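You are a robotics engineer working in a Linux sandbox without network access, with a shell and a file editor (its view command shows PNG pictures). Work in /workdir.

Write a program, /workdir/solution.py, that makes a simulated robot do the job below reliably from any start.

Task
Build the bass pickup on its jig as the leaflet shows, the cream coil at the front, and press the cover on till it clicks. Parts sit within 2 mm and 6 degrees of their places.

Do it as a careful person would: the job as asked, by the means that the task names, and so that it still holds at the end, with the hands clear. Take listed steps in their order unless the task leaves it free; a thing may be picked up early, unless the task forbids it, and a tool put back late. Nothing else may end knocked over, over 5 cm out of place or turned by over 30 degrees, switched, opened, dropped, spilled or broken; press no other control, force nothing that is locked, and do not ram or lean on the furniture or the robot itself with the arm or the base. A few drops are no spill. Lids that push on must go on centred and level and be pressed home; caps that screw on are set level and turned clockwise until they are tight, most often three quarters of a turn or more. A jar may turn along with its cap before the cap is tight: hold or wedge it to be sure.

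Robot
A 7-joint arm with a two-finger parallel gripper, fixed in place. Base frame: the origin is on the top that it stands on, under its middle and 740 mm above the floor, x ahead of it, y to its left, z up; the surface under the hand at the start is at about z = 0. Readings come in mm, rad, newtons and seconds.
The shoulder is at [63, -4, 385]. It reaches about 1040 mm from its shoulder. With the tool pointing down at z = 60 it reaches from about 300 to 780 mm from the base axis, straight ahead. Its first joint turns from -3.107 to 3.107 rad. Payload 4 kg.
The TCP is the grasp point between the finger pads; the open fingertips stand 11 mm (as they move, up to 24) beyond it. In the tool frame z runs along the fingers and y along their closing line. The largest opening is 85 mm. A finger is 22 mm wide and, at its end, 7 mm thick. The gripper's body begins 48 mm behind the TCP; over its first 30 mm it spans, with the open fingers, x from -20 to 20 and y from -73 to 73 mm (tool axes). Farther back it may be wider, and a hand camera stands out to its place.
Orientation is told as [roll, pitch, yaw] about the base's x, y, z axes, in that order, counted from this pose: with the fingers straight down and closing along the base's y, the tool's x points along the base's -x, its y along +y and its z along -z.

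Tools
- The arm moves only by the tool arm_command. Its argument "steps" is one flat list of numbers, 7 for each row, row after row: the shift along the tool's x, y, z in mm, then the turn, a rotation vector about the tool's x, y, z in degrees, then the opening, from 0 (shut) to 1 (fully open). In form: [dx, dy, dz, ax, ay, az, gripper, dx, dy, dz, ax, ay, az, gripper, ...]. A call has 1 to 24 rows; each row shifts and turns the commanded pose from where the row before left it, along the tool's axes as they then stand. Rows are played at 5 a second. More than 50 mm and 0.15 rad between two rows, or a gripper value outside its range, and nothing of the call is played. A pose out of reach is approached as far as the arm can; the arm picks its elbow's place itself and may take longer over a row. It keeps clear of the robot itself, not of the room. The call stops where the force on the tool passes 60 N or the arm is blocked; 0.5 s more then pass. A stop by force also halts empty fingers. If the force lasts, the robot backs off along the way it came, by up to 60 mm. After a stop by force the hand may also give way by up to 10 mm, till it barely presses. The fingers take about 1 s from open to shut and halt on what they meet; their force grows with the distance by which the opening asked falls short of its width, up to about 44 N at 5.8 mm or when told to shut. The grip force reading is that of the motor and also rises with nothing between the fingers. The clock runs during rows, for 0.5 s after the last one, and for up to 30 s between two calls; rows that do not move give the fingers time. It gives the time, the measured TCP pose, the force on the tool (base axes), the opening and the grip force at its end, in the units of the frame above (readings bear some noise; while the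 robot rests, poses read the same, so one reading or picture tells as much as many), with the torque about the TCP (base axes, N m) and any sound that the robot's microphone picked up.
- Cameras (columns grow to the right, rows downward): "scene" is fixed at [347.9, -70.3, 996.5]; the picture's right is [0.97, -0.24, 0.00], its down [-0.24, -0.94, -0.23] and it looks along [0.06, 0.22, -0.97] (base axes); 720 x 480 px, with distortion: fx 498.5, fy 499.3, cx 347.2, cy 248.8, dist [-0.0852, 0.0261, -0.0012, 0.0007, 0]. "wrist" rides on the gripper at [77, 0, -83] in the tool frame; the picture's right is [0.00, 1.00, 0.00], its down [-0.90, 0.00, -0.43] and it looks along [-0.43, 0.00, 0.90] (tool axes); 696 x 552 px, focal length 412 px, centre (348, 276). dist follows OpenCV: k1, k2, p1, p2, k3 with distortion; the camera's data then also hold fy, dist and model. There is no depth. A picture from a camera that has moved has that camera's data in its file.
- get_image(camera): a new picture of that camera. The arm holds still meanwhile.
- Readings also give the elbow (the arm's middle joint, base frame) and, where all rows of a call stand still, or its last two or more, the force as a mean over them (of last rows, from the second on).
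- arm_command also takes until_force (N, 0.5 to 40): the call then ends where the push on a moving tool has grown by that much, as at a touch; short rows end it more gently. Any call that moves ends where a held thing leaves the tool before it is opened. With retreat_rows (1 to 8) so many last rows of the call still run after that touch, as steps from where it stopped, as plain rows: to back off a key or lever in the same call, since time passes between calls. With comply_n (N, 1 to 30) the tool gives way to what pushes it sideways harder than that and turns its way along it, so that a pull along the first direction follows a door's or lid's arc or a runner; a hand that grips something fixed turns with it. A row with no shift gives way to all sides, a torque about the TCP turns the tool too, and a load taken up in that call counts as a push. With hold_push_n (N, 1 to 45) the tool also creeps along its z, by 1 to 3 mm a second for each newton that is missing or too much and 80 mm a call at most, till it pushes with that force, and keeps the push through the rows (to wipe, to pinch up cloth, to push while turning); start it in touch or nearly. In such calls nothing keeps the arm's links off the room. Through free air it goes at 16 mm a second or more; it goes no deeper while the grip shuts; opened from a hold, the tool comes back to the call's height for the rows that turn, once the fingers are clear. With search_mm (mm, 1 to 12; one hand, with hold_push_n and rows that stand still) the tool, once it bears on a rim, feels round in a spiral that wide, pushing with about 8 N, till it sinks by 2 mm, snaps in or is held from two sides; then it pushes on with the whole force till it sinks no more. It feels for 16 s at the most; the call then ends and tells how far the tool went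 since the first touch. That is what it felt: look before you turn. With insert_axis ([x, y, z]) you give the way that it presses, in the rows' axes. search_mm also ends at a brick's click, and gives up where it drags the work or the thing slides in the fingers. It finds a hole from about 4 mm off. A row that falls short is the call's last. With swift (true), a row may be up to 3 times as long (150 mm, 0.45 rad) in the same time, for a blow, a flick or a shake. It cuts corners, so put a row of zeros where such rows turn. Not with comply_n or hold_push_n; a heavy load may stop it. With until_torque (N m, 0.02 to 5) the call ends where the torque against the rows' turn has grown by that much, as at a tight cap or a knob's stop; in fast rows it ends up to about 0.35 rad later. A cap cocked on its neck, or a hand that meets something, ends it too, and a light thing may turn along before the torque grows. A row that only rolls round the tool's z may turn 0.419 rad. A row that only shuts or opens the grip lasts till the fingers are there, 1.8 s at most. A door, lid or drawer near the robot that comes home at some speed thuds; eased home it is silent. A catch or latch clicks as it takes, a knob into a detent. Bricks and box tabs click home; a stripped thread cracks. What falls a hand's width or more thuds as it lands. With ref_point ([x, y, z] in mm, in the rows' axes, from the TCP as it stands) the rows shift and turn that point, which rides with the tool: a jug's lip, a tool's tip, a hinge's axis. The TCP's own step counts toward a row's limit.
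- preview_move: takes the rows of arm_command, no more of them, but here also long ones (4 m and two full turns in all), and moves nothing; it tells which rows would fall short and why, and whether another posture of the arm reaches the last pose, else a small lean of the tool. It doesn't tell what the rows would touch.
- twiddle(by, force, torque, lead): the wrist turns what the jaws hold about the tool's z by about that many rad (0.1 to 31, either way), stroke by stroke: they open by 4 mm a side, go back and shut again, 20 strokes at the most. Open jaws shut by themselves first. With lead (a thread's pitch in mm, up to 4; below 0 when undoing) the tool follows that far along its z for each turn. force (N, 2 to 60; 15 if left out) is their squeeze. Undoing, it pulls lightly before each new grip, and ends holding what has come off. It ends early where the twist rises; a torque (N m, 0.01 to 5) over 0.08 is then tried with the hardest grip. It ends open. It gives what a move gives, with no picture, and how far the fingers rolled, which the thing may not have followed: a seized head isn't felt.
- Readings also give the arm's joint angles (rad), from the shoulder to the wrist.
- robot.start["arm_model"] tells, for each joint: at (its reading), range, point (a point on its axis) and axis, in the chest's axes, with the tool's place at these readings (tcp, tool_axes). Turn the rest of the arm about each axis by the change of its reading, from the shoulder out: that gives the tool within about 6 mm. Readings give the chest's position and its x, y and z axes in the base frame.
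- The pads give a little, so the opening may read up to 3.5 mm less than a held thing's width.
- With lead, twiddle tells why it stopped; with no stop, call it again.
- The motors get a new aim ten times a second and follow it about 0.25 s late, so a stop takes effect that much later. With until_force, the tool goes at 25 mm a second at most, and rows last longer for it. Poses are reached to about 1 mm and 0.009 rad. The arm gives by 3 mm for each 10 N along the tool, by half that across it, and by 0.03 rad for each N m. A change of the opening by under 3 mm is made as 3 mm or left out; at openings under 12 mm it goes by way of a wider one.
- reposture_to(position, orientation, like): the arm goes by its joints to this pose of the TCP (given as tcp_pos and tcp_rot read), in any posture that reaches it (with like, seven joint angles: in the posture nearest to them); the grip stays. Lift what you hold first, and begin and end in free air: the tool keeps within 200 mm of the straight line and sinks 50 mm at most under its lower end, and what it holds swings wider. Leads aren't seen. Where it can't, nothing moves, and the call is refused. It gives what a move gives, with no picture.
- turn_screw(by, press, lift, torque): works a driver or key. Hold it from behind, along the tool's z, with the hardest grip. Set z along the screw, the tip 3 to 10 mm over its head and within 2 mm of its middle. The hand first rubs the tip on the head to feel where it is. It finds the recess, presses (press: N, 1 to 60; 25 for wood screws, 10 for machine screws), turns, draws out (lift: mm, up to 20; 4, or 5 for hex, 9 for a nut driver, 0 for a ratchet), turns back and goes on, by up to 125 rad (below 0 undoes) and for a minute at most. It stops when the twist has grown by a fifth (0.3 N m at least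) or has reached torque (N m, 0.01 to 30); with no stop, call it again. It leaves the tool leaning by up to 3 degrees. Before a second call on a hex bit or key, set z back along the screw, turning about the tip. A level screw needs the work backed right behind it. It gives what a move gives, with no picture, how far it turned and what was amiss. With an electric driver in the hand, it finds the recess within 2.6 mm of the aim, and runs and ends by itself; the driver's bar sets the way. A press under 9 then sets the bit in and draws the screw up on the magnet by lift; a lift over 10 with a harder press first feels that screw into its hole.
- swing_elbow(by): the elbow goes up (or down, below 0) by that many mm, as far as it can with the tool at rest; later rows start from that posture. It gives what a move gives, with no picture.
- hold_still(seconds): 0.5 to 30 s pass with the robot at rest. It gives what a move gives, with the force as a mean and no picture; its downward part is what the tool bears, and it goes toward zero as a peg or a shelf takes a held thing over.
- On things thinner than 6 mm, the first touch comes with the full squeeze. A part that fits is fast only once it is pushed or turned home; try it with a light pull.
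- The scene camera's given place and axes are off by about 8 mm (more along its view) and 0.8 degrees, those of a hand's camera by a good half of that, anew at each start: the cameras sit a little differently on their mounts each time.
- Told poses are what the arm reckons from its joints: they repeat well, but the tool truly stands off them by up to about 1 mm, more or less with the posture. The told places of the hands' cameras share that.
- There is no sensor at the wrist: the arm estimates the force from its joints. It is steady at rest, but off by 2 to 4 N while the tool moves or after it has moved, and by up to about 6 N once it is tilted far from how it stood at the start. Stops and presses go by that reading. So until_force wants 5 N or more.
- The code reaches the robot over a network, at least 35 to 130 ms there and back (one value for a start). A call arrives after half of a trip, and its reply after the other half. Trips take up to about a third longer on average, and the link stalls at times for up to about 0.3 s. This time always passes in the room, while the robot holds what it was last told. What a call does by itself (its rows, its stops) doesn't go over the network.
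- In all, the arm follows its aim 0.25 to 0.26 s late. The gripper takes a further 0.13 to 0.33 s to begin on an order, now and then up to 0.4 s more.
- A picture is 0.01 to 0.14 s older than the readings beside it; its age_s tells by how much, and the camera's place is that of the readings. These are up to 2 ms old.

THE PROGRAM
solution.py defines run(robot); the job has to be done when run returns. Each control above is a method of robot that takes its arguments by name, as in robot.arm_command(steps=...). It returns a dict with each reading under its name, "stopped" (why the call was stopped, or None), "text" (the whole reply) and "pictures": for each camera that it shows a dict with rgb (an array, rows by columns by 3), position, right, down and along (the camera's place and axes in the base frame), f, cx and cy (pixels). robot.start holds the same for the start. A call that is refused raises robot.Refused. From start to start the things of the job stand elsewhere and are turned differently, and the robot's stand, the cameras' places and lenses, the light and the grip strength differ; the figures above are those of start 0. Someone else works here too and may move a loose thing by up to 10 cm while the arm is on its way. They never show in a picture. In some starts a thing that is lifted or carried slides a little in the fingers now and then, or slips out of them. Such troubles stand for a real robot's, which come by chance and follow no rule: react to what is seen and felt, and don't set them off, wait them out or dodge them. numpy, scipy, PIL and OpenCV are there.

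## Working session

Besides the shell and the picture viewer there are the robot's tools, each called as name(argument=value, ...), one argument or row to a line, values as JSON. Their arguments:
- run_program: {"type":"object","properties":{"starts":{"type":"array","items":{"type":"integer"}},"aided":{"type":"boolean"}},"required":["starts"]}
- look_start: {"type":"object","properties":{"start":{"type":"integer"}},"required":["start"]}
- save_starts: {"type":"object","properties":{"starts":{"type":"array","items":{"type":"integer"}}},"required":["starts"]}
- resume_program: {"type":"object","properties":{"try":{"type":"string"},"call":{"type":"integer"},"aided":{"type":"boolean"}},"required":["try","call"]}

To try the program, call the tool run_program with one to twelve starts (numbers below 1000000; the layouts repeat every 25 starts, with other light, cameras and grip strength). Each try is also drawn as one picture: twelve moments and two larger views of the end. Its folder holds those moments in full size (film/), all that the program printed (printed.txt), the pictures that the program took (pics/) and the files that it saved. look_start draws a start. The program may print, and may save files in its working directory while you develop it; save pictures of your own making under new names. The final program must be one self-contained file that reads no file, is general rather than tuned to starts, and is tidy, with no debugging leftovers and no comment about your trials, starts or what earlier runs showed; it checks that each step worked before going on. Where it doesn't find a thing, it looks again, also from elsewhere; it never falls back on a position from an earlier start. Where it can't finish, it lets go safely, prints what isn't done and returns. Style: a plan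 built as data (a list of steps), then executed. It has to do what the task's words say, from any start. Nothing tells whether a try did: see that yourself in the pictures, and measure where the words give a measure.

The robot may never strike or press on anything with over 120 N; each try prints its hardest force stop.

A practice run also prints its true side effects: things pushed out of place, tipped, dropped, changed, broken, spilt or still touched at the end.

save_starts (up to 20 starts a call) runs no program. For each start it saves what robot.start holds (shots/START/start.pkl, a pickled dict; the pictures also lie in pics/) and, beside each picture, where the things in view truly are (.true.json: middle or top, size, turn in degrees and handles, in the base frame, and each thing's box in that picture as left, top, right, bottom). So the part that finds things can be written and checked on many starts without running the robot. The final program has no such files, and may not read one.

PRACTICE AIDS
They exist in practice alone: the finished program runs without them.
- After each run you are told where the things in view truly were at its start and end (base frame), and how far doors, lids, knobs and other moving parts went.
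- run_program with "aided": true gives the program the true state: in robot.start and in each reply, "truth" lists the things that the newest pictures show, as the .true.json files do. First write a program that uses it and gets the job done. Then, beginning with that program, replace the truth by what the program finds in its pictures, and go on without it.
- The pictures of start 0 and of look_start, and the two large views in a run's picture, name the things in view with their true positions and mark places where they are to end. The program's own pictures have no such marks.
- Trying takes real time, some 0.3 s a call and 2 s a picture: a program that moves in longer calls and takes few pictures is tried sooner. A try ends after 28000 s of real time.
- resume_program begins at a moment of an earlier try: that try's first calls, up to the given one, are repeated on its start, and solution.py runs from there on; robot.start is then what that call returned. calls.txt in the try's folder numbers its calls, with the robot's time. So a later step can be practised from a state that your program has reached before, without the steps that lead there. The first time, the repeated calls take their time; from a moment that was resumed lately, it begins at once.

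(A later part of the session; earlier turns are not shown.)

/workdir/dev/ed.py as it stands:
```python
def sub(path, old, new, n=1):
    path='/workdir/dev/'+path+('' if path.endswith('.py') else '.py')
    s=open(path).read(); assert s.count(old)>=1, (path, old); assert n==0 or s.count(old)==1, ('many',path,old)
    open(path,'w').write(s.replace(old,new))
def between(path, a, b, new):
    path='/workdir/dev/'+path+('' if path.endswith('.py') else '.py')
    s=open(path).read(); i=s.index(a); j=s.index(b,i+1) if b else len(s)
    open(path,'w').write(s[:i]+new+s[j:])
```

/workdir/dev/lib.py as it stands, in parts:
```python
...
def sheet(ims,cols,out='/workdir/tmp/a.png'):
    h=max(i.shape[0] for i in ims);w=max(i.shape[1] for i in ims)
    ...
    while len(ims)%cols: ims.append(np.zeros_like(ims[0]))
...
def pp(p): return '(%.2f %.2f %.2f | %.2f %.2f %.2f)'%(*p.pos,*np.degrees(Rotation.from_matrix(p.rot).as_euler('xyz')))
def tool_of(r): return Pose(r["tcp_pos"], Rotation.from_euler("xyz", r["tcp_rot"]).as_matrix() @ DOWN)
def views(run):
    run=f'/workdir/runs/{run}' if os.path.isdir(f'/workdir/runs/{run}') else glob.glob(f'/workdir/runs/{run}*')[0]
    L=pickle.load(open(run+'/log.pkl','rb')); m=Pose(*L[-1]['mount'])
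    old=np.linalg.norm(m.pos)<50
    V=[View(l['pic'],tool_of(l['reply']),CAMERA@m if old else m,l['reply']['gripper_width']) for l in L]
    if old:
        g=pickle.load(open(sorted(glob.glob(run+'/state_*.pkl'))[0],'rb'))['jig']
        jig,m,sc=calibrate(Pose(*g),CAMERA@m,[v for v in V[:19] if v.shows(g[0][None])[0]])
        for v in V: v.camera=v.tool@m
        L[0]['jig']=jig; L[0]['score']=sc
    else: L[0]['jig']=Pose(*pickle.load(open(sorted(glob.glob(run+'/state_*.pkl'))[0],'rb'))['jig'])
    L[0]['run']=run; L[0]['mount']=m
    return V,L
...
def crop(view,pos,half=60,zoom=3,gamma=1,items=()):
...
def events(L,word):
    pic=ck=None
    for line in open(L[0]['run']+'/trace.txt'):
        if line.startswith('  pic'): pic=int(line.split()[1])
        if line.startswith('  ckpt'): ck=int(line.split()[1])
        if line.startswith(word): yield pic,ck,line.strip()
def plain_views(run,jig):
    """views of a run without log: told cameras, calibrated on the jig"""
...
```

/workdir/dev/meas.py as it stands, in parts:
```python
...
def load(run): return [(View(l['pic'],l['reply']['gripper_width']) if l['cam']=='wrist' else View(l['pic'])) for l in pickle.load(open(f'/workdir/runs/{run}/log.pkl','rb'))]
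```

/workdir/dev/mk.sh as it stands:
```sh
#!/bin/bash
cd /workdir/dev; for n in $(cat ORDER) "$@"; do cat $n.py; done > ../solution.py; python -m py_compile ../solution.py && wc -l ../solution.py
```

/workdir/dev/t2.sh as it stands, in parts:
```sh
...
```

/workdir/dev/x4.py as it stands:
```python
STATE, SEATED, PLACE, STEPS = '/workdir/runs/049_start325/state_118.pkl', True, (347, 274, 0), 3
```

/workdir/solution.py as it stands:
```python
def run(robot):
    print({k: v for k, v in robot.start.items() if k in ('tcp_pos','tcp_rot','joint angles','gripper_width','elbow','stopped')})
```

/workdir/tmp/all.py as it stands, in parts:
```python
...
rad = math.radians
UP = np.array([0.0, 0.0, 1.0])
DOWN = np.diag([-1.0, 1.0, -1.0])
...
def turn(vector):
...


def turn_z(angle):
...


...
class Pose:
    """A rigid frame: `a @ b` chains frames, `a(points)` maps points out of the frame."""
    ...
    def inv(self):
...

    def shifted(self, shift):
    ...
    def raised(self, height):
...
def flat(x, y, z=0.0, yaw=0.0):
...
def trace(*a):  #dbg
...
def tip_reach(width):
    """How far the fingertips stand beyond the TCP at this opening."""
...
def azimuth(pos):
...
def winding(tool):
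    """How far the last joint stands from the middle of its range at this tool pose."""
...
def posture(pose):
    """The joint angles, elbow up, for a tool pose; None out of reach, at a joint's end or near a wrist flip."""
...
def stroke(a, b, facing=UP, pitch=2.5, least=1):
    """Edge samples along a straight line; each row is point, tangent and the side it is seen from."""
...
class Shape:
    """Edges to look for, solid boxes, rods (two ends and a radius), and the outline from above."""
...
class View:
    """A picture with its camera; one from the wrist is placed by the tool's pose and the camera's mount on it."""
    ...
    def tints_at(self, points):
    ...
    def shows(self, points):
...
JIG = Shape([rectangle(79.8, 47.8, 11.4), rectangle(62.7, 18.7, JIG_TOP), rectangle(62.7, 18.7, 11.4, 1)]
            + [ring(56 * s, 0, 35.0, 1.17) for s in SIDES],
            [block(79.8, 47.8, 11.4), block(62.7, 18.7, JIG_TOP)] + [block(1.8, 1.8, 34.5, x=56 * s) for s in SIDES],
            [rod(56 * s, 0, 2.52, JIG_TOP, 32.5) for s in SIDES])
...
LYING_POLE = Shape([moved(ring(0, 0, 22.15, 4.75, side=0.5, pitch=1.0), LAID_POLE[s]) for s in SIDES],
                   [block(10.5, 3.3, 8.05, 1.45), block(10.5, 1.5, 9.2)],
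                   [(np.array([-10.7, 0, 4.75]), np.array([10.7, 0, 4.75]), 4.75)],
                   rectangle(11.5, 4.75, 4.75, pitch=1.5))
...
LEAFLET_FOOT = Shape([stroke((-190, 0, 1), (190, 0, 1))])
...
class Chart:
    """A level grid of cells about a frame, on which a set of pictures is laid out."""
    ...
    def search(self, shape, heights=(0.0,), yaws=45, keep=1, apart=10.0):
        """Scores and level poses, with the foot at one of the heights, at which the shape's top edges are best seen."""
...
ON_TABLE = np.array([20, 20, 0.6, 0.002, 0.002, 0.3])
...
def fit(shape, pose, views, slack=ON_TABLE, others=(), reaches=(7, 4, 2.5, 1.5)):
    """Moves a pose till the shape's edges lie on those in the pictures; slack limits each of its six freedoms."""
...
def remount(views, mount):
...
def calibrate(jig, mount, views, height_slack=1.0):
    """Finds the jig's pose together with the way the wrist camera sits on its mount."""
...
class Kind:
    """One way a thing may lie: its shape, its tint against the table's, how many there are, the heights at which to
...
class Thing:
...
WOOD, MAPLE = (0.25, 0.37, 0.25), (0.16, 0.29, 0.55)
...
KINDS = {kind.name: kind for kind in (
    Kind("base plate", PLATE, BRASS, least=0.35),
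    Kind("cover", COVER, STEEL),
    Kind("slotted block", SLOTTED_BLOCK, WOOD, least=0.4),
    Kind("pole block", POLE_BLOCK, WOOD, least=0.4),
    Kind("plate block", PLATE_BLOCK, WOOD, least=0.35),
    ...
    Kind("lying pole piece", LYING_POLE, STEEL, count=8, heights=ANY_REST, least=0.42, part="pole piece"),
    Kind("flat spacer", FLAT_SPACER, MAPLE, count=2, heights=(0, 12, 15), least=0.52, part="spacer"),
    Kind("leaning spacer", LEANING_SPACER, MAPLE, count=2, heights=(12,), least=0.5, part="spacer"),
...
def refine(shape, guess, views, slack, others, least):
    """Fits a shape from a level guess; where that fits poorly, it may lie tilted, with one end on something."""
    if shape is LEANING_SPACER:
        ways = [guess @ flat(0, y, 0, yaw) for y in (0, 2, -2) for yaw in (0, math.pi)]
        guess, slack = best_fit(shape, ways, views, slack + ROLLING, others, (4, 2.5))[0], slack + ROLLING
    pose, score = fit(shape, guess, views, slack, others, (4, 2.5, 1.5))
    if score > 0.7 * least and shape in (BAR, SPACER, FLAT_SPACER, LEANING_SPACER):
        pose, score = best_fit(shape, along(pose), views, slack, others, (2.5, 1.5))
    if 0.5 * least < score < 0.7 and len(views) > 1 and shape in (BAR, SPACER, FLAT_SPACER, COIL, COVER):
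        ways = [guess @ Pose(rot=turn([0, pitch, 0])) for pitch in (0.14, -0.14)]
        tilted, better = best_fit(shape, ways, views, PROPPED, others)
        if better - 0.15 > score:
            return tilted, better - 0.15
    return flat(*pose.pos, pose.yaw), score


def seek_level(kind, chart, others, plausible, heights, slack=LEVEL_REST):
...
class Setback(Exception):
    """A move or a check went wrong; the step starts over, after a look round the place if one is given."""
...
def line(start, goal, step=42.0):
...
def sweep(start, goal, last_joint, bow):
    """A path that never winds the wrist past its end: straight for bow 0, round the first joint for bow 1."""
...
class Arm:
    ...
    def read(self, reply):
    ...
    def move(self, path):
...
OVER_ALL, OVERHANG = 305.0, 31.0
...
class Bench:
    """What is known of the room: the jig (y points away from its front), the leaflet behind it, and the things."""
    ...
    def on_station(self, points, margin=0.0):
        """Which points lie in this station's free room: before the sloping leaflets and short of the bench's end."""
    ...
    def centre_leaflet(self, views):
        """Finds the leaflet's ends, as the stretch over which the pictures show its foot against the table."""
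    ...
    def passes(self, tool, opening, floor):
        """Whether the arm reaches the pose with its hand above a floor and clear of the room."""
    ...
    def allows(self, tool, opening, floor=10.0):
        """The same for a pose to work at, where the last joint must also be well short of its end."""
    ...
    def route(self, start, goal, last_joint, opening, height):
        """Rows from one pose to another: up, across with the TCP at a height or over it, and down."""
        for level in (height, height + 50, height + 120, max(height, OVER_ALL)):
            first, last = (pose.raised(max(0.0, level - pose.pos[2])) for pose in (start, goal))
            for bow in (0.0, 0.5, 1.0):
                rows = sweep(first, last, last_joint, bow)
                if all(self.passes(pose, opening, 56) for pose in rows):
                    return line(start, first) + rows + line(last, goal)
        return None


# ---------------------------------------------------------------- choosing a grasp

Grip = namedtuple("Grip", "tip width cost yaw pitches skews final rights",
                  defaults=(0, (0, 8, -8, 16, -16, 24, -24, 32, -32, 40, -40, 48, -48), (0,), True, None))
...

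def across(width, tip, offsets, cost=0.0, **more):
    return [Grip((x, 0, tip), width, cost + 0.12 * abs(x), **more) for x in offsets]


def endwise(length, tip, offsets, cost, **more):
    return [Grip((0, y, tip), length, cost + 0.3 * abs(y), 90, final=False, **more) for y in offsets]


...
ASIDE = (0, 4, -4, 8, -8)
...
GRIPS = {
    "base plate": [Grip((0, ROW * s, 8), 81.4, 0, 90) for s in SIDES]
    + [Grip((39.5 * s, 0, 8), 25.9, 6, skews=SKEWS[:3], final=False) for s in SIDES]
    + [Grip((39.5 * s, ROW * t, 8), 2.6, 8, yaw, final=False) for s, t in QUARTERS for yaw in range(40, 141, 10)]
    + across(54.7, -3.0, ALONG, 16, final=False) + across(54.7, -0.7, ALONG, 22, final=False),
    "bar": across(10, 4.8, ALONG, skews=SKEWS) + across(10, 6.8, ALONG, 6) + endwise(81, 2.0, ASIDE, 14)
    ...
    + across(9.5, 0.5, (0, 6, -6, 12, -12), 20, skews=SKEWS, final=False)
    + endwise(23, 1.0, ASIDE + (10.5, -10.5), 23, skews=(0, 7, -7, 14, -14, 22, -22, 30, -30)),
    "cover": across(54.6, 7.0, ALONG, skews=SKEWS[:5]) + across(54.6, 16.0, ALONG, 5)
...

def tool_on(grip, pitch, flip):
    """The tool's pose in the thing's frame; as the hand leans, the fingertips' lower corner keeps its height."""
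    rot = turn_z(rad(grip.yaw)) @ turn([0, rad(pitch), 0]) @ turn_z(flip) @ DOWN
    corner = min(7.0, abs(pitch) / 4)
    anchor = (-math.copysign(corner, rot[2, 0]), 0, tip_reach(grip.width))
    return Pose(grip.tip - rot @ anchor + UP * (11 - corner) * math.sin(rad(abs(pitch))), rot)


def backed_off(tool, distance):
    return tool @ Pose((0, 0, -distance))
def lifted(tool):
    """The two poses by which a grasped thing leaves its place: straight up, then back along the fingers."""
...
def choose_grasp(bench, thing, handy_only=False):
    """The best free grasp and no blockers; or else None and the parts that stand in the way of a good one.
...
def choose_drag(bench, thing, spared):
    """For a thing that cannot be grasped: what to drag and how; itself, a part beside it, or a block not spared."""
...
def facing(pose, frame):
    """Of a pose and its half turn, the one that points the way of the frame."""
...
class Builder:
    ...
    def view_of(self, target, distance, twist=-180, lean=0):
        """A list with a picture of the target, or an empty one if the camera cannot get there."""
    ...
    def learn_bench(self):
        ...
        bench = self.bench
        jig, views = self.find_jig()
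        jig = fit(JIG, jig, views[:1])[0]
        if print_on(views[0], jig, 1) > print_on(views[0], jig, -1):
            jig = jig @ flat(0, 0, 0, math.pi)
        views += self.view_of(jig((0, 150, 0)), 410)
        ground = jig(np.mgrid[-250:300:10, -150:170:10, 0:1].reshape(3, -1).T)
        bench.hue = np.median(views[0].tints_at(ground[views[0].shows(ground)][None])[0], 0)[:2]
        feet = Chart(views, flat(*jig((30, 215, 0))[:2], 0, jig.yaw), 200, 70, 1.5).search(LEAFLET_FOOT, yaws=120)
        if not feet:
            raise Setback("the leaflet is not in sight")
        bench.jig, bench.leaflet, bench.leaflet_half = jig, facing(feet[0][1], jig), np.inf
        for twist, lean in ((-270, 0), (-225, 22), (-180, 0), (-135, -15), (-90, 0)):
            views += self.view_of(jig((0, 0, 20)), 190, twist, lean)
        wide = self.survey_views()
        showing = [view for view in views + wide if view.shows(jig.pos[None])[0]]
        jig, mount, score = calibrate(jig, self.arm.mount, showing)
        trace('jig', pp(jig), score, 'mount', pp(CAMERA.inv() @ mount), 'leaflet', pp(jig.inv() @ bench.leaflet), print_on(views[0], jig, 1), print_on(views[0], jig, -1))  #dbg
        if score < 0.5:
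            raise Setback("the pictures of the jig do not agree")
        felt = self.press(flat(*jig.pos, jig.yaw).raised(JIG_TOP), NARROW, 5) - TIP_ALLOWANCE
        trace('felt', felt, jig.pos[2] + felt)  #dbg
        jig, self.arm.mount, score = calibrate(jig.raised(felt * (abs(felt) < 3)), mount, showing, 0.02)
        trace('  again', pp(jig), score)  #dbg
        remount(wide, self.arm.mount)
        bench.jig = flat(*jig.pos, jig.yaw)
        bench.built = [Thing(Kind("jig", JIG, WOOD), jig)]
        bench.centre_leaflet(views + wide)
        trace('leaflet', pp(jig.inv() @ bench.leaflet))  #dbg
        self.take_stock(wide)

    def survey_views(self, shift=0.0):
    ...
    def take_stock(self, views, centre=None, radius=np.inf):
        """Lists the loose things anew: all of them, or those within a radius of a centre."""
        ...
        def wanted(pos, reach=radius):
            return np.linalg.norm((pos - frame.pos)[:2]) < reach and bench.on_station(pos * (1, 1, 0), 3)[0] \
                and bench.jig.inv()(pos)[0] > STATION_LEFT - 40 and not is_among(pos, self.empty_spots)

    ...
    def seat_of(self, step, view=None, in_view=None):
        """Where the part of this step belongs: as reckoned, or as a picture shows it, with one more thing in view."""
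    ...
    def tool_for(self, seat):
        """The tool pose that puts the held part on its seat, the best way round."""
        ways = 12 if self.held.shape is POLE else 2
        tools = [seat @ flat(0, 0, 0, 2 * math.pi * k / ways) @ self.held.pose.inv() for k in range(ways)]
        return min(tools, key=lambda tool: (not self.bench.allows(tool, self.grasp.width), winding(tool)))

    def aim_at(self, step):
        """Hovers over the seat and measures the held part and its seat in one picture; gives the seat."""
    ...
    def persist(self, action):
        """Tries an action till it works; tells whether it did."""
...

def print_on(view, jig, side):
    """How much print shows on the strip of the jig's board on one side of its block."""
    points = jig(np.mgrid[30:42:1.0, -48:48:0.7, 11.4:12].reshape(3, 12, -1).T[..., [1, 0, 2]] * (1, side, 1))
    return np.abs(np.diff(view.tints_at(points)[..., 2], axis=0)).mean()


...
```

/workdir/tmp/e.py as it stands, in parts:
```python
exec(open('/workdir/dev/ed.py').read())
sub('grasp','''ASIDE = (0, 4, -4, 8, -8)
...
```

```bash
cd /workdir; python - <<'E'
exec(open('/workdir/dev/ed.py').read())
sub('job','''        feet = Chart(views, flat(*jig((30, 215, 0))[:2], 0, jig.yaw), 200, 70, 1.5).search(LEAFLET_FOOT, yaws=120)
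        if not feet:
            raise Setback("the leaflet is not in sight")
        bench.jig, bench.leaflet, bench.leaflet_half = jig, facing(feet[0][1], jig), np.inf
''','''        bench.jig, bench.leaflet, bench.leaflet_half = jig, find_leaflet(views, jig), np.inf
''')
sub('job','''        bench.jig = flat(*jig.pos, jig.yaw)
        bench.built''','''        bench.jig, bench.leaflet = flat(*jig.pos, jig.yaw), find_leaflet(showing, jig)
        bench.built''')
sub('job','''def print_on(view''','''def find_leaflet(views, jig):
    """A frame on the line of the leaflet's foot, behind the jig."""
    feet = Chart(views, flat(*jig((30, 215, 0))[:2], 0, jig.yaw), 200, 70, 1.5).search(LEAFLET_FOOT, yaws=360)
    if not feet:
        raise Setback("the leaflet is not in sight")
    return facing(feet[0][1], jig)


def print_on(view''')
sub('job','''        remount(wide, self.arm.mount)
        bench.jig, bench.leaflet = flat(*jig.pos, jig.yaw), find_leaflet(showing, jig)
''','''        remount(views + wide, self.arm.mount)
        bench.jig, bench.leaflet = flat(*jig.pos, jig.yaw), find_leaflet(views + wide, jig)
''')
sub('job','bench.on_station(pos * (1, 1, 0), 3)[0]','bench.on_station(pos * (1, 1, 0), 1)[0]')
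sub('job','''        return min(tools, key=lambda tool: (not self.bench.allows(tool, self.grasp.width), winding(tool)))
''','''        return min(tools, key=lambda tool: (
            [not self.bench.allows(pose, self.grasp.width) for pose in [tool] + lifted(tool)], winding(tool)))
''')
sub('bench','''        """Rows from one pose to another: up, across with the TCP at a height or over it, and down."""
        for level in (height, height + 50, height + 120, max(height, OVER_ALL)):
            first, last = (pose.raised(max(0.0, level - pose.pos[2])) for pose in (start, goal))
            for bow in (0.0, 0.5, 1.0):
                rows = sweep(first, last, last_joint, bow)
                if all(self.passes(pose, opening, 56) for pose in rows):
                    return line(start, first) + rows + line(last, goal)
        return None
''','''        """Rows from one pose to another: up, across with the TCP at a height or over it, and down.

        From the very edge of its reach the hand draws in, or out, as it rises.
        """
        outward = turn_z(azimuth(start.pos))[:, 0]
        levels = (height, height + 50, height + 120, max(height, OVER_ALL))
        for pull, level, bow in itertools.product((0, -35, 35, -80), levels, (0.0, 0.5, 1.0)):
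            first, last = (pose.raised(max(0.0, level - pose.pos[2])) for pose in (start.shifted(pull * outward), goal))
            rows = sweep(first, last, last_joint, bow)
            if all(self.passes(pose, opening, 56) for pose in [first] * (pull != 0) + rows):
                return line(start, first) + rows + line(last, goal)
        return None
''')
E
cat > tmp/t.py <<'E'
exec(open('/workdir/dev/lib.py').read())
V,b=plain_views('051_start214',flat(636,-312,0,rad(-45)))
bench=b.bench
start=tool_of({'tcp_pos': [668.9, -328.1, 128.3], 'tcp_rot': [0.0, -0.131, 2.351]})
frames = [bench.jig @ flat(0, 0, 95, rad(yaw + 90)) for yaw in (0, 180)]
goal=min((frame @ Pose((-40, 0, 0), DOWN) for frame in frames), key=winding)
t0=time.time(); rows=bench.route(start,goal,-0.286,85,69); print(time.time()-t0)
for r in [start]+rows: print(pp(r@Pose(rot=DOWN)),posture(r) is not None)
E
python tmp/t.py
```

```text
cal (636.79 -310.11 -0.22 | 0.08 0.02 -44.97) 0.8704001403317847
0.010632753372192383
(668.90 -328.10 128.30 | 0.00 -7.51 134.70) False
(668.90 -328.10 128.30 | 0.00 -7.51 134.70) False
(668.58 -324.24 125.51 | -0.87 -6.83 142.27) True
(668.26 -320.38 122.71 | -1.57 -6.05 149.82) True
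(667.94 -316.53 119.92 | -2.09 -5.23 157.36) True
(667.62 -312.67 117.13 | -2.43 -4.38 164.88) True
(667.30 -308.81 114.33 | -2.59 -3.53 172.39) True
(666.98 -304.95 111.54 | -2.58 -2.72 179.90) True
(666.66 -301.09 108.75 | -2.42 -1.98 -172.59) True
(666.34 -297.24 105.95 | -2.12 -1.33 -165.08) True
(666.02 -293.38 103.16 | -1.70 -0.79 -157.56) True
(665.70 -289.52 100.37 | -1.19 -0.38 -150.03) True
(665.38 -285.66 97.57 | -0.62 -0.11 -142.50) True
(665.06 -281.80 94.78 | 0.00 0.00 -134.97) True
(665.06 -281.80 94.78 | 0.00 0.00 -134.97) True
```

```bash
cd /workdir; cat >> tmp/t.py <<'E'
def span(p):
    w=p((0,0,-HAND)); return math.hypot(np.linalg.norm(w[:2]-AXIS),w[2]-SHOULDER_HEIGHT)
print([round(span(r),1) for r in [start]+rows])
for lean in (-0.131,-0.14,-0.15):
    start=tool_of({'tcp_pos': [668.9, -328.1, 128.3], 'tcp_rot': [0.0, lean, 2.351]})
    rows=bench.route(start,goal,-0.286,85,69); print([round(span(r),1) for r in [start]+rows][:4], rows[0].pos-start.pos)
print([ (winding(f@Pose((-40,0,0),DOWN)), span(f@Pose((-40,0,0),DOWN))) for f in frames])
E
python tmp/t.py | tail -5
```

```text
[732.2, 732.2, 726.7, 721.2, 715.8, 710.4, 705.0, 699.6, 694.2, 688.9, 683.5, 678.3, 673.0, 667.7, 667.7]
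[732.2, 732.2, 726.7, 721.2] [0. 0. 0.]
[734.8, 699.9, 697.1, 694.3] [-30.81  16.6    0.  ]
[737.7, 702.8, 699.8, 696.8] [-30.81  16.6    0.  ]
[(np.float64(1.8028116936661487), 644.8000689896628), (np.float64(1.2218696017956514), 667.7416488170256)]
```

```bash
cd /workdir; cat > dev/x9.py <<'E'


def run(robot):
    """resume a run without checkpoints: JIGPOSE, DONE steps"""
    robot.start['pictures'] = robot.get_image(camera='wrist')['pictures']
    robot = Spy(robot)
    b = Builder(robot); bench = b.bench
    try:
        jig = flat(*JIGPOSE[:2], 0, rad(JIGPOSE[2]))
        b.arm.move(line(b.arm.aim, b.arm.aim.raised(max(0, 130 - b.arm.aim.pos[2]))))
        bench.jig, bench.leaflet = jig, jig @ flat(0, 170)
        views = b.view_of(jig.pos, 410) + b.view_of(jig((0, 150, 0)), 410)
        ground = jig(np.mgrid[-250:300:10, -150:170:10, 0:1].reshape(3, -1).T)
        bench.hue = np.median(views[0].tints_at(ground[views[0].shows(ground)][None])[0], 0)[:2]
        for twist, lean in ((-270, 0), (-225, 22), (-180, 0), (-135, -15), (-90, 0)):
            views += b.view_of(jig((0, 0, 20)), 190, twist, lean)
        wide = b.survey_views()
        showing = [view for view in views + wide if view.shows(jig.pos[None])[0]]
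        jig, b.arm.mount, score = calibrate(jig, b.arm.mount, showing, 0.3)
        remount(views + wide, b.arm.mount)
        bench.jig, bench.leaflet = flat(*jig.pos, jig.yaw), find_leaflet(views + wide, jig)
        bench.built = [Thing(Kind("jig", JIG, WOOD), jig)]
        bench.centre_leaflet(views + wide)
        trace('jig', pp(jig), score, pp(jig.inv() @ bench.leaflet))
        for step in PLAN[:DONE]:
            b.fitted[step] = Thing(KINDS[step.part], b.seat_of(step)); bench.built.append(b.fitted[step])
        b.take_stock(wide)
        globals().update(TRIES=6)
        for _ in range(STEPS):
            if not b.steps_left or not b.persist(b.do_next_step):
                trace('FAILED'); break
        b.persist(b.withdraw)
    except Exception:
        import traceback; trace(traceback.format_exc())
    pickle.dump(LOG, open('log.pkl', 'wb'))
E
echo "JIGPOSE, DONE, STEPS = (601, -276, -45), 13, 2" > dev/x4.py; dev/mk.sh x9 x4; sed -n 318,324p runs/051_start222/calls.txt
```

```text
1905 ../solution.py
318 658.8 s get_image
319 660.7 s arm_command
320 662.9 s swing_elbow
321 663.0 s get_image
322 665.0 s arm_command
323 665.1 s get_image
324 667.2 s arm_command
```

resume_program(
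  try="051_start222",
  call=320,
)

```text
start 222: the program ran to its end; ended at 891 s after 131 calls; force stops 0; side effects: none; picture: runs/053_start222/film.png
truly, at the start (base frame, mm): pickup base plate middle [535.0, -421.0, 10.0], turned -121.0 degrees; ceramic bar middle [542.0, -120.0, 14.0], turned -45.0 degrees; maple spacer middle [518.0, -144.0, 14.0], turned -45.0 degrees; cream coil middle [849.0, -313.0, 6.0], turned -38.0 degrees; maple spacer middle [567.0, -97.0, 14.0], turned -45.0 degrees; black coil middle [684.0, -221.0, 6.0], turned -42.0 degrees; pole piece middle [495.0, -312.0, 12.0], turned 61.0 degrees; pole piece middle [665.0, -105.0, 12.0], turned 30.0 degrees; pole piece middle [600.0, -50.0, 12.0], turned -19.0 degrees; pole piece middle [654.0, -157.0, 12.0], turned 76.0 degrees; pole piece middle [713.0, -151.0, 12.0], turned 176.0 degrees; pole piece middle [731.0, -320.0, 12.0], turned -132.0 degrees; pole piece middle [604.0, -197.0, 12.0], turned -118.0 degrees; pole piece middle [734.0, -271.0, 12.0], turned -146.0 degrees; pickup cover middle [792.0, -368.0, 12.0], turned 165.0 degrees; pole block middle [455.0, -173.0, 8.0], turned -45.0 degrees
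truly, at the end (base frame, mm): pickup base plate middle [601.0, -276.0, 36.0], turned -45.0 degrees; maple spacer middle [587.0, -291.0, 34.0], turned -45.0 degrees; cream coil middle [592.0, -284.0, 45.0], turned -45.0 degrees; maple spacer middle [617.0, -261.0, 34.0], turned -45.0 degrees; black coil middle [610.0, -268.0, 45.0], turned -45.0 degrees; pole piece middle [586.0, -277.0, 41.0], turned 82.0 degrees; pole piece middle [590.0, -247.0, 41.0], turned 11.0 degrees; pole piece middle [603.0, -261.0, 41.0], turned -29.0 degrees; pole piece middle [599.0, -291.0, 41.0], turned 64.0 degrees; pole piece middle [613.0, -305.0, 41.0], turned 168.0 degrees; pole piece middle [616.0, -274.0, 41.0], turned 16.0 degrees; pole piece middle [573.0, -264.0, 41.0], turned -120.0 degrees; pole piece middle [804.0, -199.0, 5.0], turned -174.0 degrees; pickup cover middle [792.0, -368.0, 12.0], turned 165.0 degrees; leaflet middle [807.0, -48.0, 133.0], turned -43.0 degrees; slotted block middle [542.0, -121.0, 6.0], turned -46.0 degrees
```

```bash
cd /workdir; S="\(pole block\|tray\|cover\|plate\|slotted\)" W=150 dev/t2.sh 053_start222 0 3 | head -70
```

```text
#18 jig (600.9 -275.5 0 | 0 0 -44.9) 0.6479400803452166 (-14.5 197.7 0 | 0 0 -0.5)
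 stock lying pole 0.5 (803.8 -206.5 2.5 | 0 0 126.4)
#19 again lying pole [((0.7), '(802.7 -206.6 2.5 | 0 0 133.7)', )]
take lying pole tool (793.0 -215.5 29.3 | 0 16.0 -143.2) 23 38 F
 shut (-0.6 -0.8 1.7 | 0 0 0) 14.7 0.1
 miss (-0.6 -0.8 1.7 | 0 0 0) 14.7
!! the fingers missed the lying pole
#20 again lying pole [((0.7), '(801.4 -204.3 2.5 | 0 0 133.7)', )]
take lying pole tool (793.6 -211.7 29.3 | 0 16.0 -136.2) 23 35 F
 shut (-1.0 -1.9 2.0 | 0.1 -0.1 -0.1) 15.5 0.1
 miss (-1.0 -1.9 2.0 | 0.1 -0.1 -0.1) 15.5
!! the fingers missed the lying pole
 stock lying pole 0.5 (798.2 -202.8 -0.2 | 0 0 126.5)
#25 again lying pole [((0.6), '(797.7 -203.0 -0.2 | 0 0 127.0)', )]
take lying pole tool (787.2 -211.0 26.6 | 0 16.0 -142.9) 23 35 F
 shut (-0.3 0.2 0.2 | -0.1 0 0) 22.9 24.3
 ! 67 780.0 stopped in row 6: the held thing left the tool [] {}
 short stopped in row 6: the held thing left the tool [ 5.6 4.5 -26.65] [-0.4 1.3 0 0.5 -0.1 1.0 1.11]
LOST lying pole [ 787.2 -211.0 26.61] [ 786.4 -211.5 56.9]
 stock lying pole 0.6 (807.5 -205.7 -1.0 | 0 0 89.1)
!! no way to grasp the lying pole
 stock lying pole 0.6 (807.5 -205.7 -2.0 | 0 0 95.7)
#46 again lying pole [((0.6), '(807.8 -205.4 -2.0 | 0 0 96.6)', )]
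take lying pole tool (789.4 -212.5 24.2 | 0 40.0 -143.3) 23 51 F
 shut (-0.7 -0.5 1.5 | 0 0 0.1) 15.1 0.0
 miss (-0.7 -0.5 1.5 | 0 0 0.1) 15.1
!! the fingers missed the lying pole
#47 again lying pole [((0.3), '(799.2 -202.6 -2.0 | 0 0 97.3)', )]
!! the lying pole is not where it was
FAILED
```

```bash
cd /workdir; cat > tmp/t.py <<'E'
exec(open('/workdir/dev/lib.py').read())
L=pickle.load(open('/workdir/runs/053_start222/log.pkl','rb')); m=Pose(*L[-1]['mount'])
V=[View(l['pic'],tool_of(l['reply']),m,l['reply']['gripper_width']) for l in L]
jig=flat(600.9,-275.5,0,rad(-44.9)); leaf=jig@flat(-14.5,197.7,0,rad(-.5))
line_=Shape([stroke((-190,0,1),(190,0,1))])
p=np.array([802,-207,4.])
ims=[]
for n in (19,20,25,26,41,46,47,len(V)-1):
    im=crop(V[n],p,80,2.2,1,[(line_,leaf)]); cv2.putText(im,str(n),(4,16),0,.6,(0,255,255),2); ims.append(im)
sheet(ims,4)
E
python tmp/t.py
```

```text
(no output)
```

View /workdir/tmp/a.png

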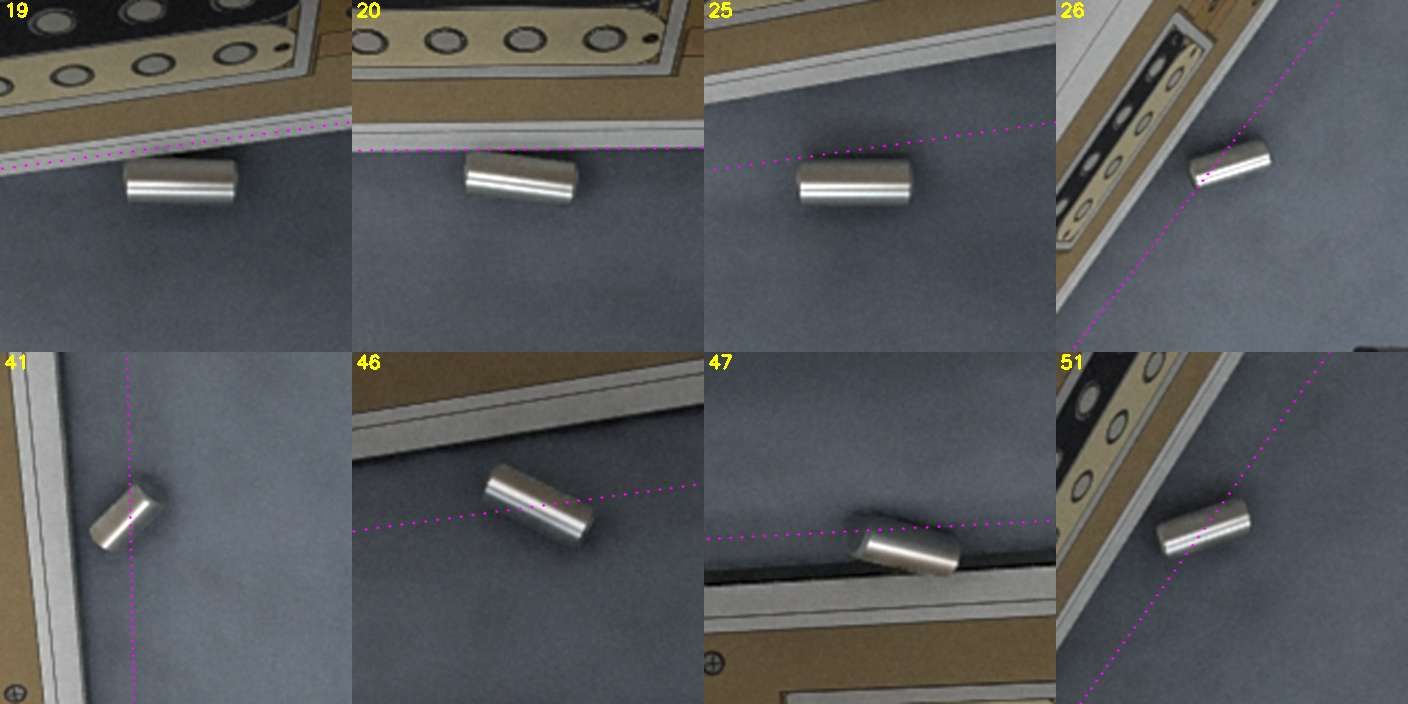

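```bash
cd /workdir; grep -h "stock lying pole" runs/0[2-5]*/trace.txt | awk '{print $8}' | sort -n | awk '{printf "%s ", $1}' | fold -w 200; echo; grep -A1 -H "^take lying pole" runs/0[2-5]*/trace.txt | grep -v "^--" | paste - - | sed 's/runs\///g; s/\/trace.txt//g; s/take lying pole piece tool//' | awk '{print $1,$4,$7,"held",$10,$11,$12,"w",$17,$18,"->",$(NF-1),$NF}' | sort -u | head -70
```

```text
-3.03 -2.87 -2.70 -2.15 -2.15 -2.15 -2.15 -2.12 -2.02 -1.99 -1.95 -1.83 -1.82 -1.70 -1.70 -1.68 -1.67 -1.57 -1.48 -1.46 -1.46 -1.45 -1.43 -1.42 -1.37 -1.36 -1.34 -1.34 -1.34 -1.34 -1.31 -1.31 -1.31 -1
.21 -1.20 -1.19 -1.16 -1.14 -1.10 -1.07 -1.06 -1.05 -1.04 -1.01 -1.01 -1.01 -1.01 -0.97 -0.96 -0.94 -0.93 -0.93 -0.93 -0.93 -0.93 -0.93 -0.93 -0.93 -0.93 -0.93 -0.90 -0.88 -0.86 -0.84 -0.84 -0.83 -0.8
2 -0.81 -0.80 -0.79 -0.79 -0.79 -0.78 -0.77 -0.74 -0.74 -0.74 -0.73 -0.71 -0.67 -0.67 -0.64 -0.62 -0.62 -0.58 -0.57 -0.57 -0.52 -0.52 -0.52 -0.51 -0.50 -0.48 -0.48 -0.46 -0.46 -0.45 -0.44 -0.44 -0.44 
-0.44 -0.43 -0.40 -0.37 -0.36 -0.36 -0.36 -0.35 -0.34 -0.32 -0.30 -0.24 -0.23 -0.22 -0.22 -0.22 -0.22 -0.22 -0.22 -0.22 -0.22 -0.22 -0.22 -0.22 -0.22 -0.22 -0.22 -0.20 -0.20 -0.20 -0.17 -0.17 -0.16 -0
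.15 -0.14 -0.14 -0.14 -0.12 -0.12 -0.12 -0.12 -0.07 -0.05 -0.02 -0.00 0.00 0.00 0.00 0.00 0.01 0.01 0.01 0.01 0.01 0.03 0.05 0.05 0.08 0.09 0.09 0.15 0.18 0.23 0.28 0.31 0.31 0.32 0.36 0.36 0.43 0.43 
0.44 0.52 0.52 0.59 1.37 1.37 2.53 
022_start17: 24.79 0.00 held (0.00 0.00 24.99 w 9.5 22 -> -0.57) 21.6
022_start17: 24.79 0.00 held (0.00 0.00 24.99 w 9.5 22 -> 0.03) 22.3
023_start27: 23.38 55.00 held (3.75 -0.00 37.82 w 9.5 22 -> 9.5 36.8
023_start27: 23.38 55.00 held (3.75 0.00 37.82 w 9.5 22 -> 9.2 36.8
023_start27: 24.07 -0.00 held (0.00 0.00 24.99 w 9.5 22 -> 9.2 37.0
023_start27: 25.42 -0.00 held (0.00 0.00 24.99 w 9.5 22 -> 9.2 36.4
023_start27: 26.21 40.00 held (-4.70 0.00 30.58 w 9.5 14 -> 9.2 36.9
023_start27: 26.57 -35.00 held (-8.40 0.00 32.50 w 9.5 22 -> 9.2 36.6
023_start31: 21.22 55.00 held (3.75 0.00 37.82 w 9.5 22 -> 9.2 37.6
023_start31: 21.94 55.00 held (3.75 -0.00 37.82 w 9.5 22 -> 9.7 37.6
023_start31: 21.95 55.00 held (3.75 0.00 37.82 w 9.5 22 -> 9.2 38.0
023_start31: 22.87 -0.00 held (0.00 0.00 24.99 w 9.5 22 -> 9.2 38.0
023_start31: 24.19 0.00 held (-6.00 0.00 24.99 w 9.5 22 -> 9.7 37.7
023_start31: 25.45 -35.00 held (-8.40 0.00 32.50 w 9.5 16 -> 9.2 38.0
023_start35: 23.37 55.00 held (3.75 -0.00 37.82 w 9.5 22 -> 9.2 33.8
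023_start35: 23.42 55.00 held (3.75 -0.00 37.82 w 9.5 22 -> 9.7 33.7
023_start35: 23.68 55.00 held (3.75 -0.00 37.82 w 9.5 22 -> 9.2 33.4
023_start35: 24.99 -0.00 held (-6.00 0.00 24.99 w 9.5 22 -> 9.2 34.1
023_start35: 26.78 -35.00 held (-8.40 0.00 32.50 w 9.5 22 -> 9.2 33.9
023_start49: 23.65 55.00 held (3.75 0.00 37.82 w 9.5 22 -> 9.3 34.8
023_start49: 23.68 -0.00 held (0.00 0.00 24.99 w 9.5 22 -> 9.3 35.2
023_start49: 23.89 55.00 held (3.75 -0.00 37.82 w 9.5 22 -> 9.6 35.4
023_start49: 25.36 -35.00 held (-8.40 0.00 32.50 w 9.5 22 -> 9.3 34.4
023_start49: 26.20 -35.00 held (-8.40 0.00 32.50 w 9.5 22 -> 9.3 35.0
027_start77: 25.15 -16.00 held (4.67 -0.00 26.32 w 9.5 22 -> 9.2 31.0
027_start77: 26.07 -35.00 held (-8.40 0.00 32.50 w 9.5 22 -> 9.7 30.9
029_start100: 22.90 55.00 held (3.75 -0.00 37.82 w 9.5 22 -> 9.6 36.8
029_start103: 23.25 55.00 held (3.75 -0.00 37.82 w 9.5 22 -> 0.0 27.5
029_start103: 25.35 -35.00 held (-8.40 0.00 32.50 w 9.5 22 -> 9.1 36.1
029_start103: 26.21 -35.00 held (-8.40 0.00 32.50 w 9.5 22 -> 9.6 36.1
029_start103: 27.15 -35.00 held (-8.40 0.00 32.50 w 9.5 22 -> 9.1 35.5
029_start107: 24.36 0.00 held (0.00 0.00 24.49 w 9.5 22 -> 9.1 28.0
029_start107: 26.65 -35.00 held (-8.40 0.00 32.50 w 9.5 22 -> 9.1 27.9
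029_start109: 23.03 0.00 held (0.00 0.00 24.49 w 9.5 22 -> 9.2 36.8
029_start109: 26.40 -35.00 held (-8.40 0.00 32.50 w 9.5 22 -> 9.2 37.1
030_start127: 24.91 -16.00 held (4.67 -0.00 26.32 w 9.5 22 -> 9.2 29.4
030_start127: 26.65 -35.00 held (-8.40 0.00 32.50 w 9.5 22 -> 9.2 30.1
031_start150: 25.27 8.00 held (-2.24 0.00 25.72 w 9.5 22 -> 9.6 43.8
031_start150: 26.55 -35.00 held (-8.40 0.00 32.50 w 9.5 22 -> 9.6 43.4
031_start153: 25.55 -35.00 held (-8.40 0.00 32.50 w 9.5 22 -> 9.4 32.2
031_start157: 22.93 55.00 held (3.75 -0.00 37.82 w 9.5 22 -> 9.4 35.9
031_start158: 23.68 -35.00 held (-8.40 0.00 32.50 w 9.5 22 -> 9.7 37.7
031_start158: 25.09 0.00 held (-8.00 0.00 24.73 w 23 35 -> 23.2 36.8
031_start158: 26.35 -35.00 held (-8.40 0.00 32.50 w 9.5 22 -> 9.2 38.2
031_start164: 24.77 0.00 held (0.00 0.00 24.49 w 9.5 22 -> 9.2 41.2
031_start164: 25.71 -35.00 held (-8.40 0.00 32.50 w 9.5 22 -> 9.6 41.7
031_start164: 27.16 -35.00 held (-8.40 0.00 32.50 w 9.5 22 -> 9.2 41.9
031_start165: 22.80 55.00 held (3.75 -0.00 37.82 w 9.5 22 -> 9.6 30.8
031_start168: 23.06 0.00 held (0.00 0.00 24.49 w 9.5 22 -> 9.4 36.5
031_start168: 26.26 -35.00 held (-8.40 0.00 32.50 w 9.5 22 -> 9.4 37.3
045_start105: 23.53 -35.00 held (-8.40 0.00 32.50 w 9.5 22 -> 9.2 33.7
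045_start105: 26.48 -35.00 held (-8.40 0.00 32.50 w 9.5 22 -> 9.6 33.9
045_start114: 24.82 -8.00 held (2.24 -0.00 25.72 w 9.5 22 -> 9.2 35.4
045_start114: 26.46 -35.00 held (-8.40 0.00 32.50 w 9.5 22 -> 9.2 36.2
045_start118: 22.78 55.00 held (3.75 -0.00 37.82 w 9.5 22 -> 9.6 34.6
045_start118: 25.86 0.00 held (0.00 0.00 24.49 w 9.5 22 -> 9.2 34.8
045_start118: 26.36 -35.00 held (-8.40 0.00 32.50 w 9.5 22 -> 9.2 34.9
045_start122: 23.84 0.00 held (-8.00 0.00 24.73 w 23 35 -> 22.8 33.5
045_start122: 26.56 -35.00 held (-8.40 0.00 32.50 w 9.5 22 -> 9.2 43.8
049_start327: 25.53 -16.00 held (4.67 -0.00 26.32 w 9.5 22 -> 9.6 29.8
049_start327: 26.15 -35.00 held (-8.40 0.00 32.50 w 9.5 22 -> 9.3 29.4
053_start222: 24.23 40.00 held (-1.25 -0.00 33.22 w 23 51 -> 15.1 0.0
053_start222: 26.61 16.00 held (5.29 -0.00 29.45 w 23 35 -> 22.9 24.3
053_start222: 29.37 16.00 held (5.29 -0.00 29.45 w 23 38 -> 14.7 0.1
053_start222: 29.38 16.00 held (2.88 -0.00 28.76 w 23 35 -> 15.5 0.1
```

```bash
cd /workdir; python - <<'E'
exec(open('/workdir/dev/ed.py').read())
tool_on='''def tool_on(grip, pitch, flip):
    """The tool's pose in the thing's frame; as the hand leans, the fingertips' lower corner keeps its height."""
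    rot = turn_z(rad(grip.yaw)) @ turn([0, rad(pitch), 0]) @ turn_z(flip) @ DOWN
    corner = min(7.0, abs(pitch) / 4)
    anchor = (-math.copysign(corner, rot[2, 0]), 0, tip_reach(grip.width))
    return Pose(grip.tip - rot @ anchor + UP * (11 - corner) * math.sin(rad(abs(pitch))), rot)


'''
sub('grasp',tool_on,'')
sub('grasp','def across(width',tool_on+'def across(width')
sub('grasp','''    return [Grip((0, y, tip), length, cost + 0.3 * abs(y), 90, final=False, **more) for y in offsets]
''','''    """Grips by the two ends, each with the leans at which the pads still cover them."""
    def covers(grip, pitch):
        aside, _, ahead = tool_on(grip, pitch, 0).inv()((0, 0, tip + 3.75))
        return abs(aside) < max(10.6, abs(grip.tip[1]) + 0.1) and ahead < tip_reach(length)

    grips = [Grip((0, y, tip), length, cost + 0.3 * abs(y), 90, final=False, **more) for y in offsets]
    return [grip._replace(pitches=[pitch for pitch in grip.pitches if covers(grip, pitch)]) for grip in grips]
''')
sub('grasp','endwise(23, 1.0, ASIDE','endwise(23, 0.5, ASIDE')
sub('find','''    pose, score = fit(shape, guess, views, slack, others, (4, 2.5, 1.5))
    if score > 0.7''','''    if shape is LYING_POLE:
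        slack = np.minimum(slack, ON_TABLE / 2)
    pose, score = fit(shape, guess, views, slack, others, (4, 2.5, 1.5))
    if score > 0.7''')
E
cat > tmp/t.py <<'E'
exec(open('/workdir/dev/lib.py').read())
for g in GRIPS['lying pole piece'][-7:]+GRIPS['flat spacer'][2:9]: print(g.tip,g.pitches)
L=pickle.load(open('/workdir/runs/053_start222/log.pkl','rb')); m=Pose(*L[-1]['mount'])
V=[View(l['pic'],tool_of(l['reply']),m,l['reply']['gripper_width']) for l in L]
jig=flat(600.9,-275.5,0,rad(-44.9))
bench=Bench(); bench.jig=jig; bench.leaflet=find_leaflet(V[:19],jig); bench.centre_leaflet(V[:19]); bench.built=[Thing(Kind("jig", JIG, WOOD), jig)]
print(pp(jig.inv()@bench.leaflet))
g=flat(802,-207,0,rad(130))
for vs in (V[7:19],V[21:25],V[26:30],V[30:34],V[34:46]):
    ch=Chart(vs,flat(802,-207,0,jig.yaw),60,60,1.5)
    for t in seek_level(KINDS['lying pole piece'],ch,[],lambda t:bench.on_station(t.pose.pos*(1,1,0),-10)[0] and np.linalg.norm(t.pose.pos-g.pos)<15,(0,)): print(pp(t.pose),t.score)
for u in (-150,30,110,170):
  row=[]
  for v,yaw in ((-4,0),(-5,0),(-6,-3),(-8,15),(-10,40)):
    t=Thing(KINDS['lying pole piece'],bench.leaflet@flat(u,v,0,rad(yaw))); bench.loose=[t]
    g,_=choose_grasp(bench,t)
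    row.append('none:'+str(choose_drag(bench,t,[])[0] is not None) if g is None else pp(t.pose.inv()@g.tool@Pose(rot=DOWN)).replace('.00','')+' w%d'%g.width)
  print(u,*row,sep='\n    ')
E
python tmp/t.py
```

```text
(0, 0, 0.5) [0, 8, -8, 16, -16, 24, -24, 32, -32, 40, -40, 48, -48]
(0, 4, 0.5) [0, 8, -8, 16, -16, -24, -32, -40, -48]
(0, -4, 0.5) [0, 8, -8, 16, -16, 24, 32, 40, 48]
(0, 8, 0.5) [0, 8, -8]
(0, -8, 0.5) [0, 8, -8]
(0, 10.5, 0.5) [0, 8]
(0, -10.5, 0.5) [0, -8]
(0, 0, -1.0) [0, 8, -8, 16, -16, 24, -24, 32, -32, 40, -40, 48, -48]
(0, 4, -1.0) [0, 8, -8, 16, -16, -24, -32, -40, -48]
(0, -4, -1.0) [0, 8, -8, 16, -16, 24, 32, 40, 48]
(0, 8, -1.0) [0, 8, -8]
(0, -8, -1.0) [0, 8, -8]
(0, 12, -1.0) [0, 8]
(0, -12, -1.0) [0, -8]
(-14.00 197.50 0.00 | 0.00 0.00 0.00)
(803.68 -205.85 0.07 | 0.00 0.00 125.94) 0.5770191196985957
(798.12 -202.89 0.08 | 0.00 0.00 126.82) 0.5980325419142047
(806.69 -205.38 0.01 | 0.00 0.00 97.83) 0.610267195353674
(806.76 -205.62 0.08 | 0.00 0.00 99.21) 0.6104429540626646
(806.83 -205.86 0.11 | 0.00 0.00 96.69) 0.6305695806634177
-150
    (0 -11.82 25.53 | 0 -8 90) w23
    (-0 -10.50 24.23 | 0 0 90) w23
    (-0 -10.50 24.23 | 0 0 97) w23
    (0 -10.50 24.23 | 0 0 83) w23
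    (0 -10.50 24.23 | 0 0 60) w23
30
    (0 -10.50 24.23 | 0 0 90) w23
    (0 -10.50 24.23 | 0 0 90) w23
    (-0 -10.50 24.23 | 0 0 90) w23
    (0 -10.50 24.23 | 0 0 83) w23
    (0 -10.50 24.23 | 0 0 60) w23
110
    (-0 -12.95 24.56 | 0 48 -90) w23
    (0 -12.95 24.56 | 0 48 -90) w23
    (0 -12.95 24.56 | 0 48 -90) w23
    (-2.39 -9.60 25.75 | -0 40 -104) w23
    (-14.18 -1.70 26.59 | 0 16 -142) w9
170
    none:True
    none:True
    none:True
    none:True
    (-18.77 0 26.67 | 0 32 180) w9
```

```bash
cd /workdir; dev/mk.sh x9 x4
```

```text
1913 ../solution.py
```

resume_program(
  try="051_start222",
  call=320,
)

```text
start 222: the program ran to its end; ended at 876 s after 109 calls; force stops 0; side effects: none; picture: runs/054_start222/film.png
truly, at the start (base frame, mm): pickup base plate middle [535.0, -421.0, 10.0], turned -121.0 degrees; ceramic bar middle [542.0, -120.0, 14.0], turned -45.0 degrees; maple spacer middle [518.0, -144.0, 14.0], turned -45.0 degrees; cream coil middle [849.0, -313.0, 6.0], turned -38.0 degrees; maple spacer middle [567.0, -97.0, 14.0], turned -45.0 degrees; black coil middle [684.0, -221.0, 6.0], turned -42.0 degrees; pole piece middle [495.0, -312.0, 12.0], turned 61.0 degrees; pole piece middle [665.0, -105.0, 12.0], turned 30.0 degrees; pole piece middle [600.0, -50.0, 12.0], turned -19.0 degrees; pole piece middle [654.0, -157.0, 12.0], turned 76.0 degrees; pole piece middle [713.0, -151.0, 12.0], turned 176.0 degrees; pole piece middle [731.0, -320.0, 12.0], turned -132.0 degrees; pole piece middle [604.0, -197.0, 12.0], turned -118.0 degrees; pole piece middle [734.0, -271.0, 12.0], turned -146.0 degrees; pickup cover middle [792.0, -368.0, 12.0], turned 165.0 degrees; pole block middle [455.0, -173.0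, 8.0], turned -45.0 degrees
truly, at the end (base frame, mm): pickup base plate middle [601.0, -276.0, 36.0], turned -45.0 degrees; ceramic bar middle [602.0, -276.0, 34.0], turned -45.0 degrees; cream coil middle [592.0, -284.0, 45.0], turned -45.0 degrees; black coil middle [609.0, -268.0, 45.0], turned -45.0 degrees; pole piece middle [586.0, -277.0, 41.0], turned 82.0 degrees; pole piece middle [590.0, -247.0, 41.0], turned 11.0 degrees; pole piece middle [603.0, -261.0, 41.0], turned -29.0 degrees; pole piece middle [599.0, -291.0, 41.0], turned 64.0 degrees; pole piece middle [613.0, -305.0, 41.0], turned 168.0 degrees; pole piece middle [616.0, -274.0, 41.0], turned 16.0 degrees; pole piece middle [573.0, -264.0, 41.0], turned -120.0 degrees; pole piece middle [630.0, -288.0, 41.0], turned 127.0 degrees; pickup cover middle [601.0, -276.0, 41.0], turned 135.0 degrees; slotted block middle [542.0, -121.0, 6.0], turned -46.0 degrees; pole block middle [455.0, -173.0, 8.0], turned -45.0 degrees; plate block middle [689.0, -435.0, 8.0], turned -45.0 degrees
```

```bash
cd /workdir; S="\(pole block\|tray\|cover\|plate\|slotted\)" W=150 dev/t2.sh 054_start222 0 3 | head -70
```

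```text
#18 jig (600.9 -275.6 -0.3 | 0 0 -45.0) 0.6480735818147931 (-14.5 197.5 0.3 | 0 0 0)
 stock lying pole 0.5 (802.7 -206.4 -0.1 | 0 0 132.3)
#19 again lying pole [((0.6), '(802.9 -206.4 -0.1 | 0 0 132.9)', )]
take lying pole tool (793.5 -215.3 24.4 | 0 48.0 -137.0) 23 35 F
 shut (0.5 0.1 0.5 | -0.2 0.1 0) 23.5 23.8
aside (445.4 -289.8 -0.3 | 0 0 -36.9)
 down [ 0.2 -1.0 -0.02] [-1. -0.4 3.2]
#21 again lying pole [((0.4), '(443.2 -285.3 -0.3 | 0 0 137.6)', ), ((0.4), '(454.6 -294.8 -0.3 | 0 0 125.8)', )]
!! the lying pole is not where it was
 stock lying pole 0.5 (446.3 -289.7 0 | 0 0 -48.2)
#26 again lying pole [((0.4), '(441.6 -285.9 0 | 0 0 139.5)', ), ((0.4), '(452.0 -297.7 0 | 0 0 147.7)', )]
take lying pole tool (452.3 -295.0 26.5 | 0 -35.0 139.5) 9.5 22 F
 shut (-0.8 -0.1 0.1 | -0.1 -0.1 -0.2) 9.2 31.0
aside (459.5 -303.9 -0.3 | 0 0 52.7)
 down [ 0 -0.4 0.22] [-2.5 0.9 1.1]
#28 again pole [((0.7), '(458.5 -305.2 -0.3 | 0 0 0)', ), ((0.4), '(466.7 -311.2 -0.3 | 0 0 0)', )]
take pole tool (458.5 -305.2 37.1 | 0 0 140.0) 9.5 22 T
 shut (0.1 -0.1 0 | 0 0 0) 9.2 31.0
DONE pole into hole 4 of the black coil 841.1 call 87
#31 again cover [((0.8), '(792.1 -367.8 -0.6 | 0 0 164.9)', )]
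take cover tool (775.1 -363.2 28.5 | 0 16.0 164.9) 54.6 67 T
 shut (-0.4 -0.2 0.4 | -0.1 -0.1 0) 54.4 23.7
 heard 106 snap
DONE cover on till it clicks 874.4 call 107
```

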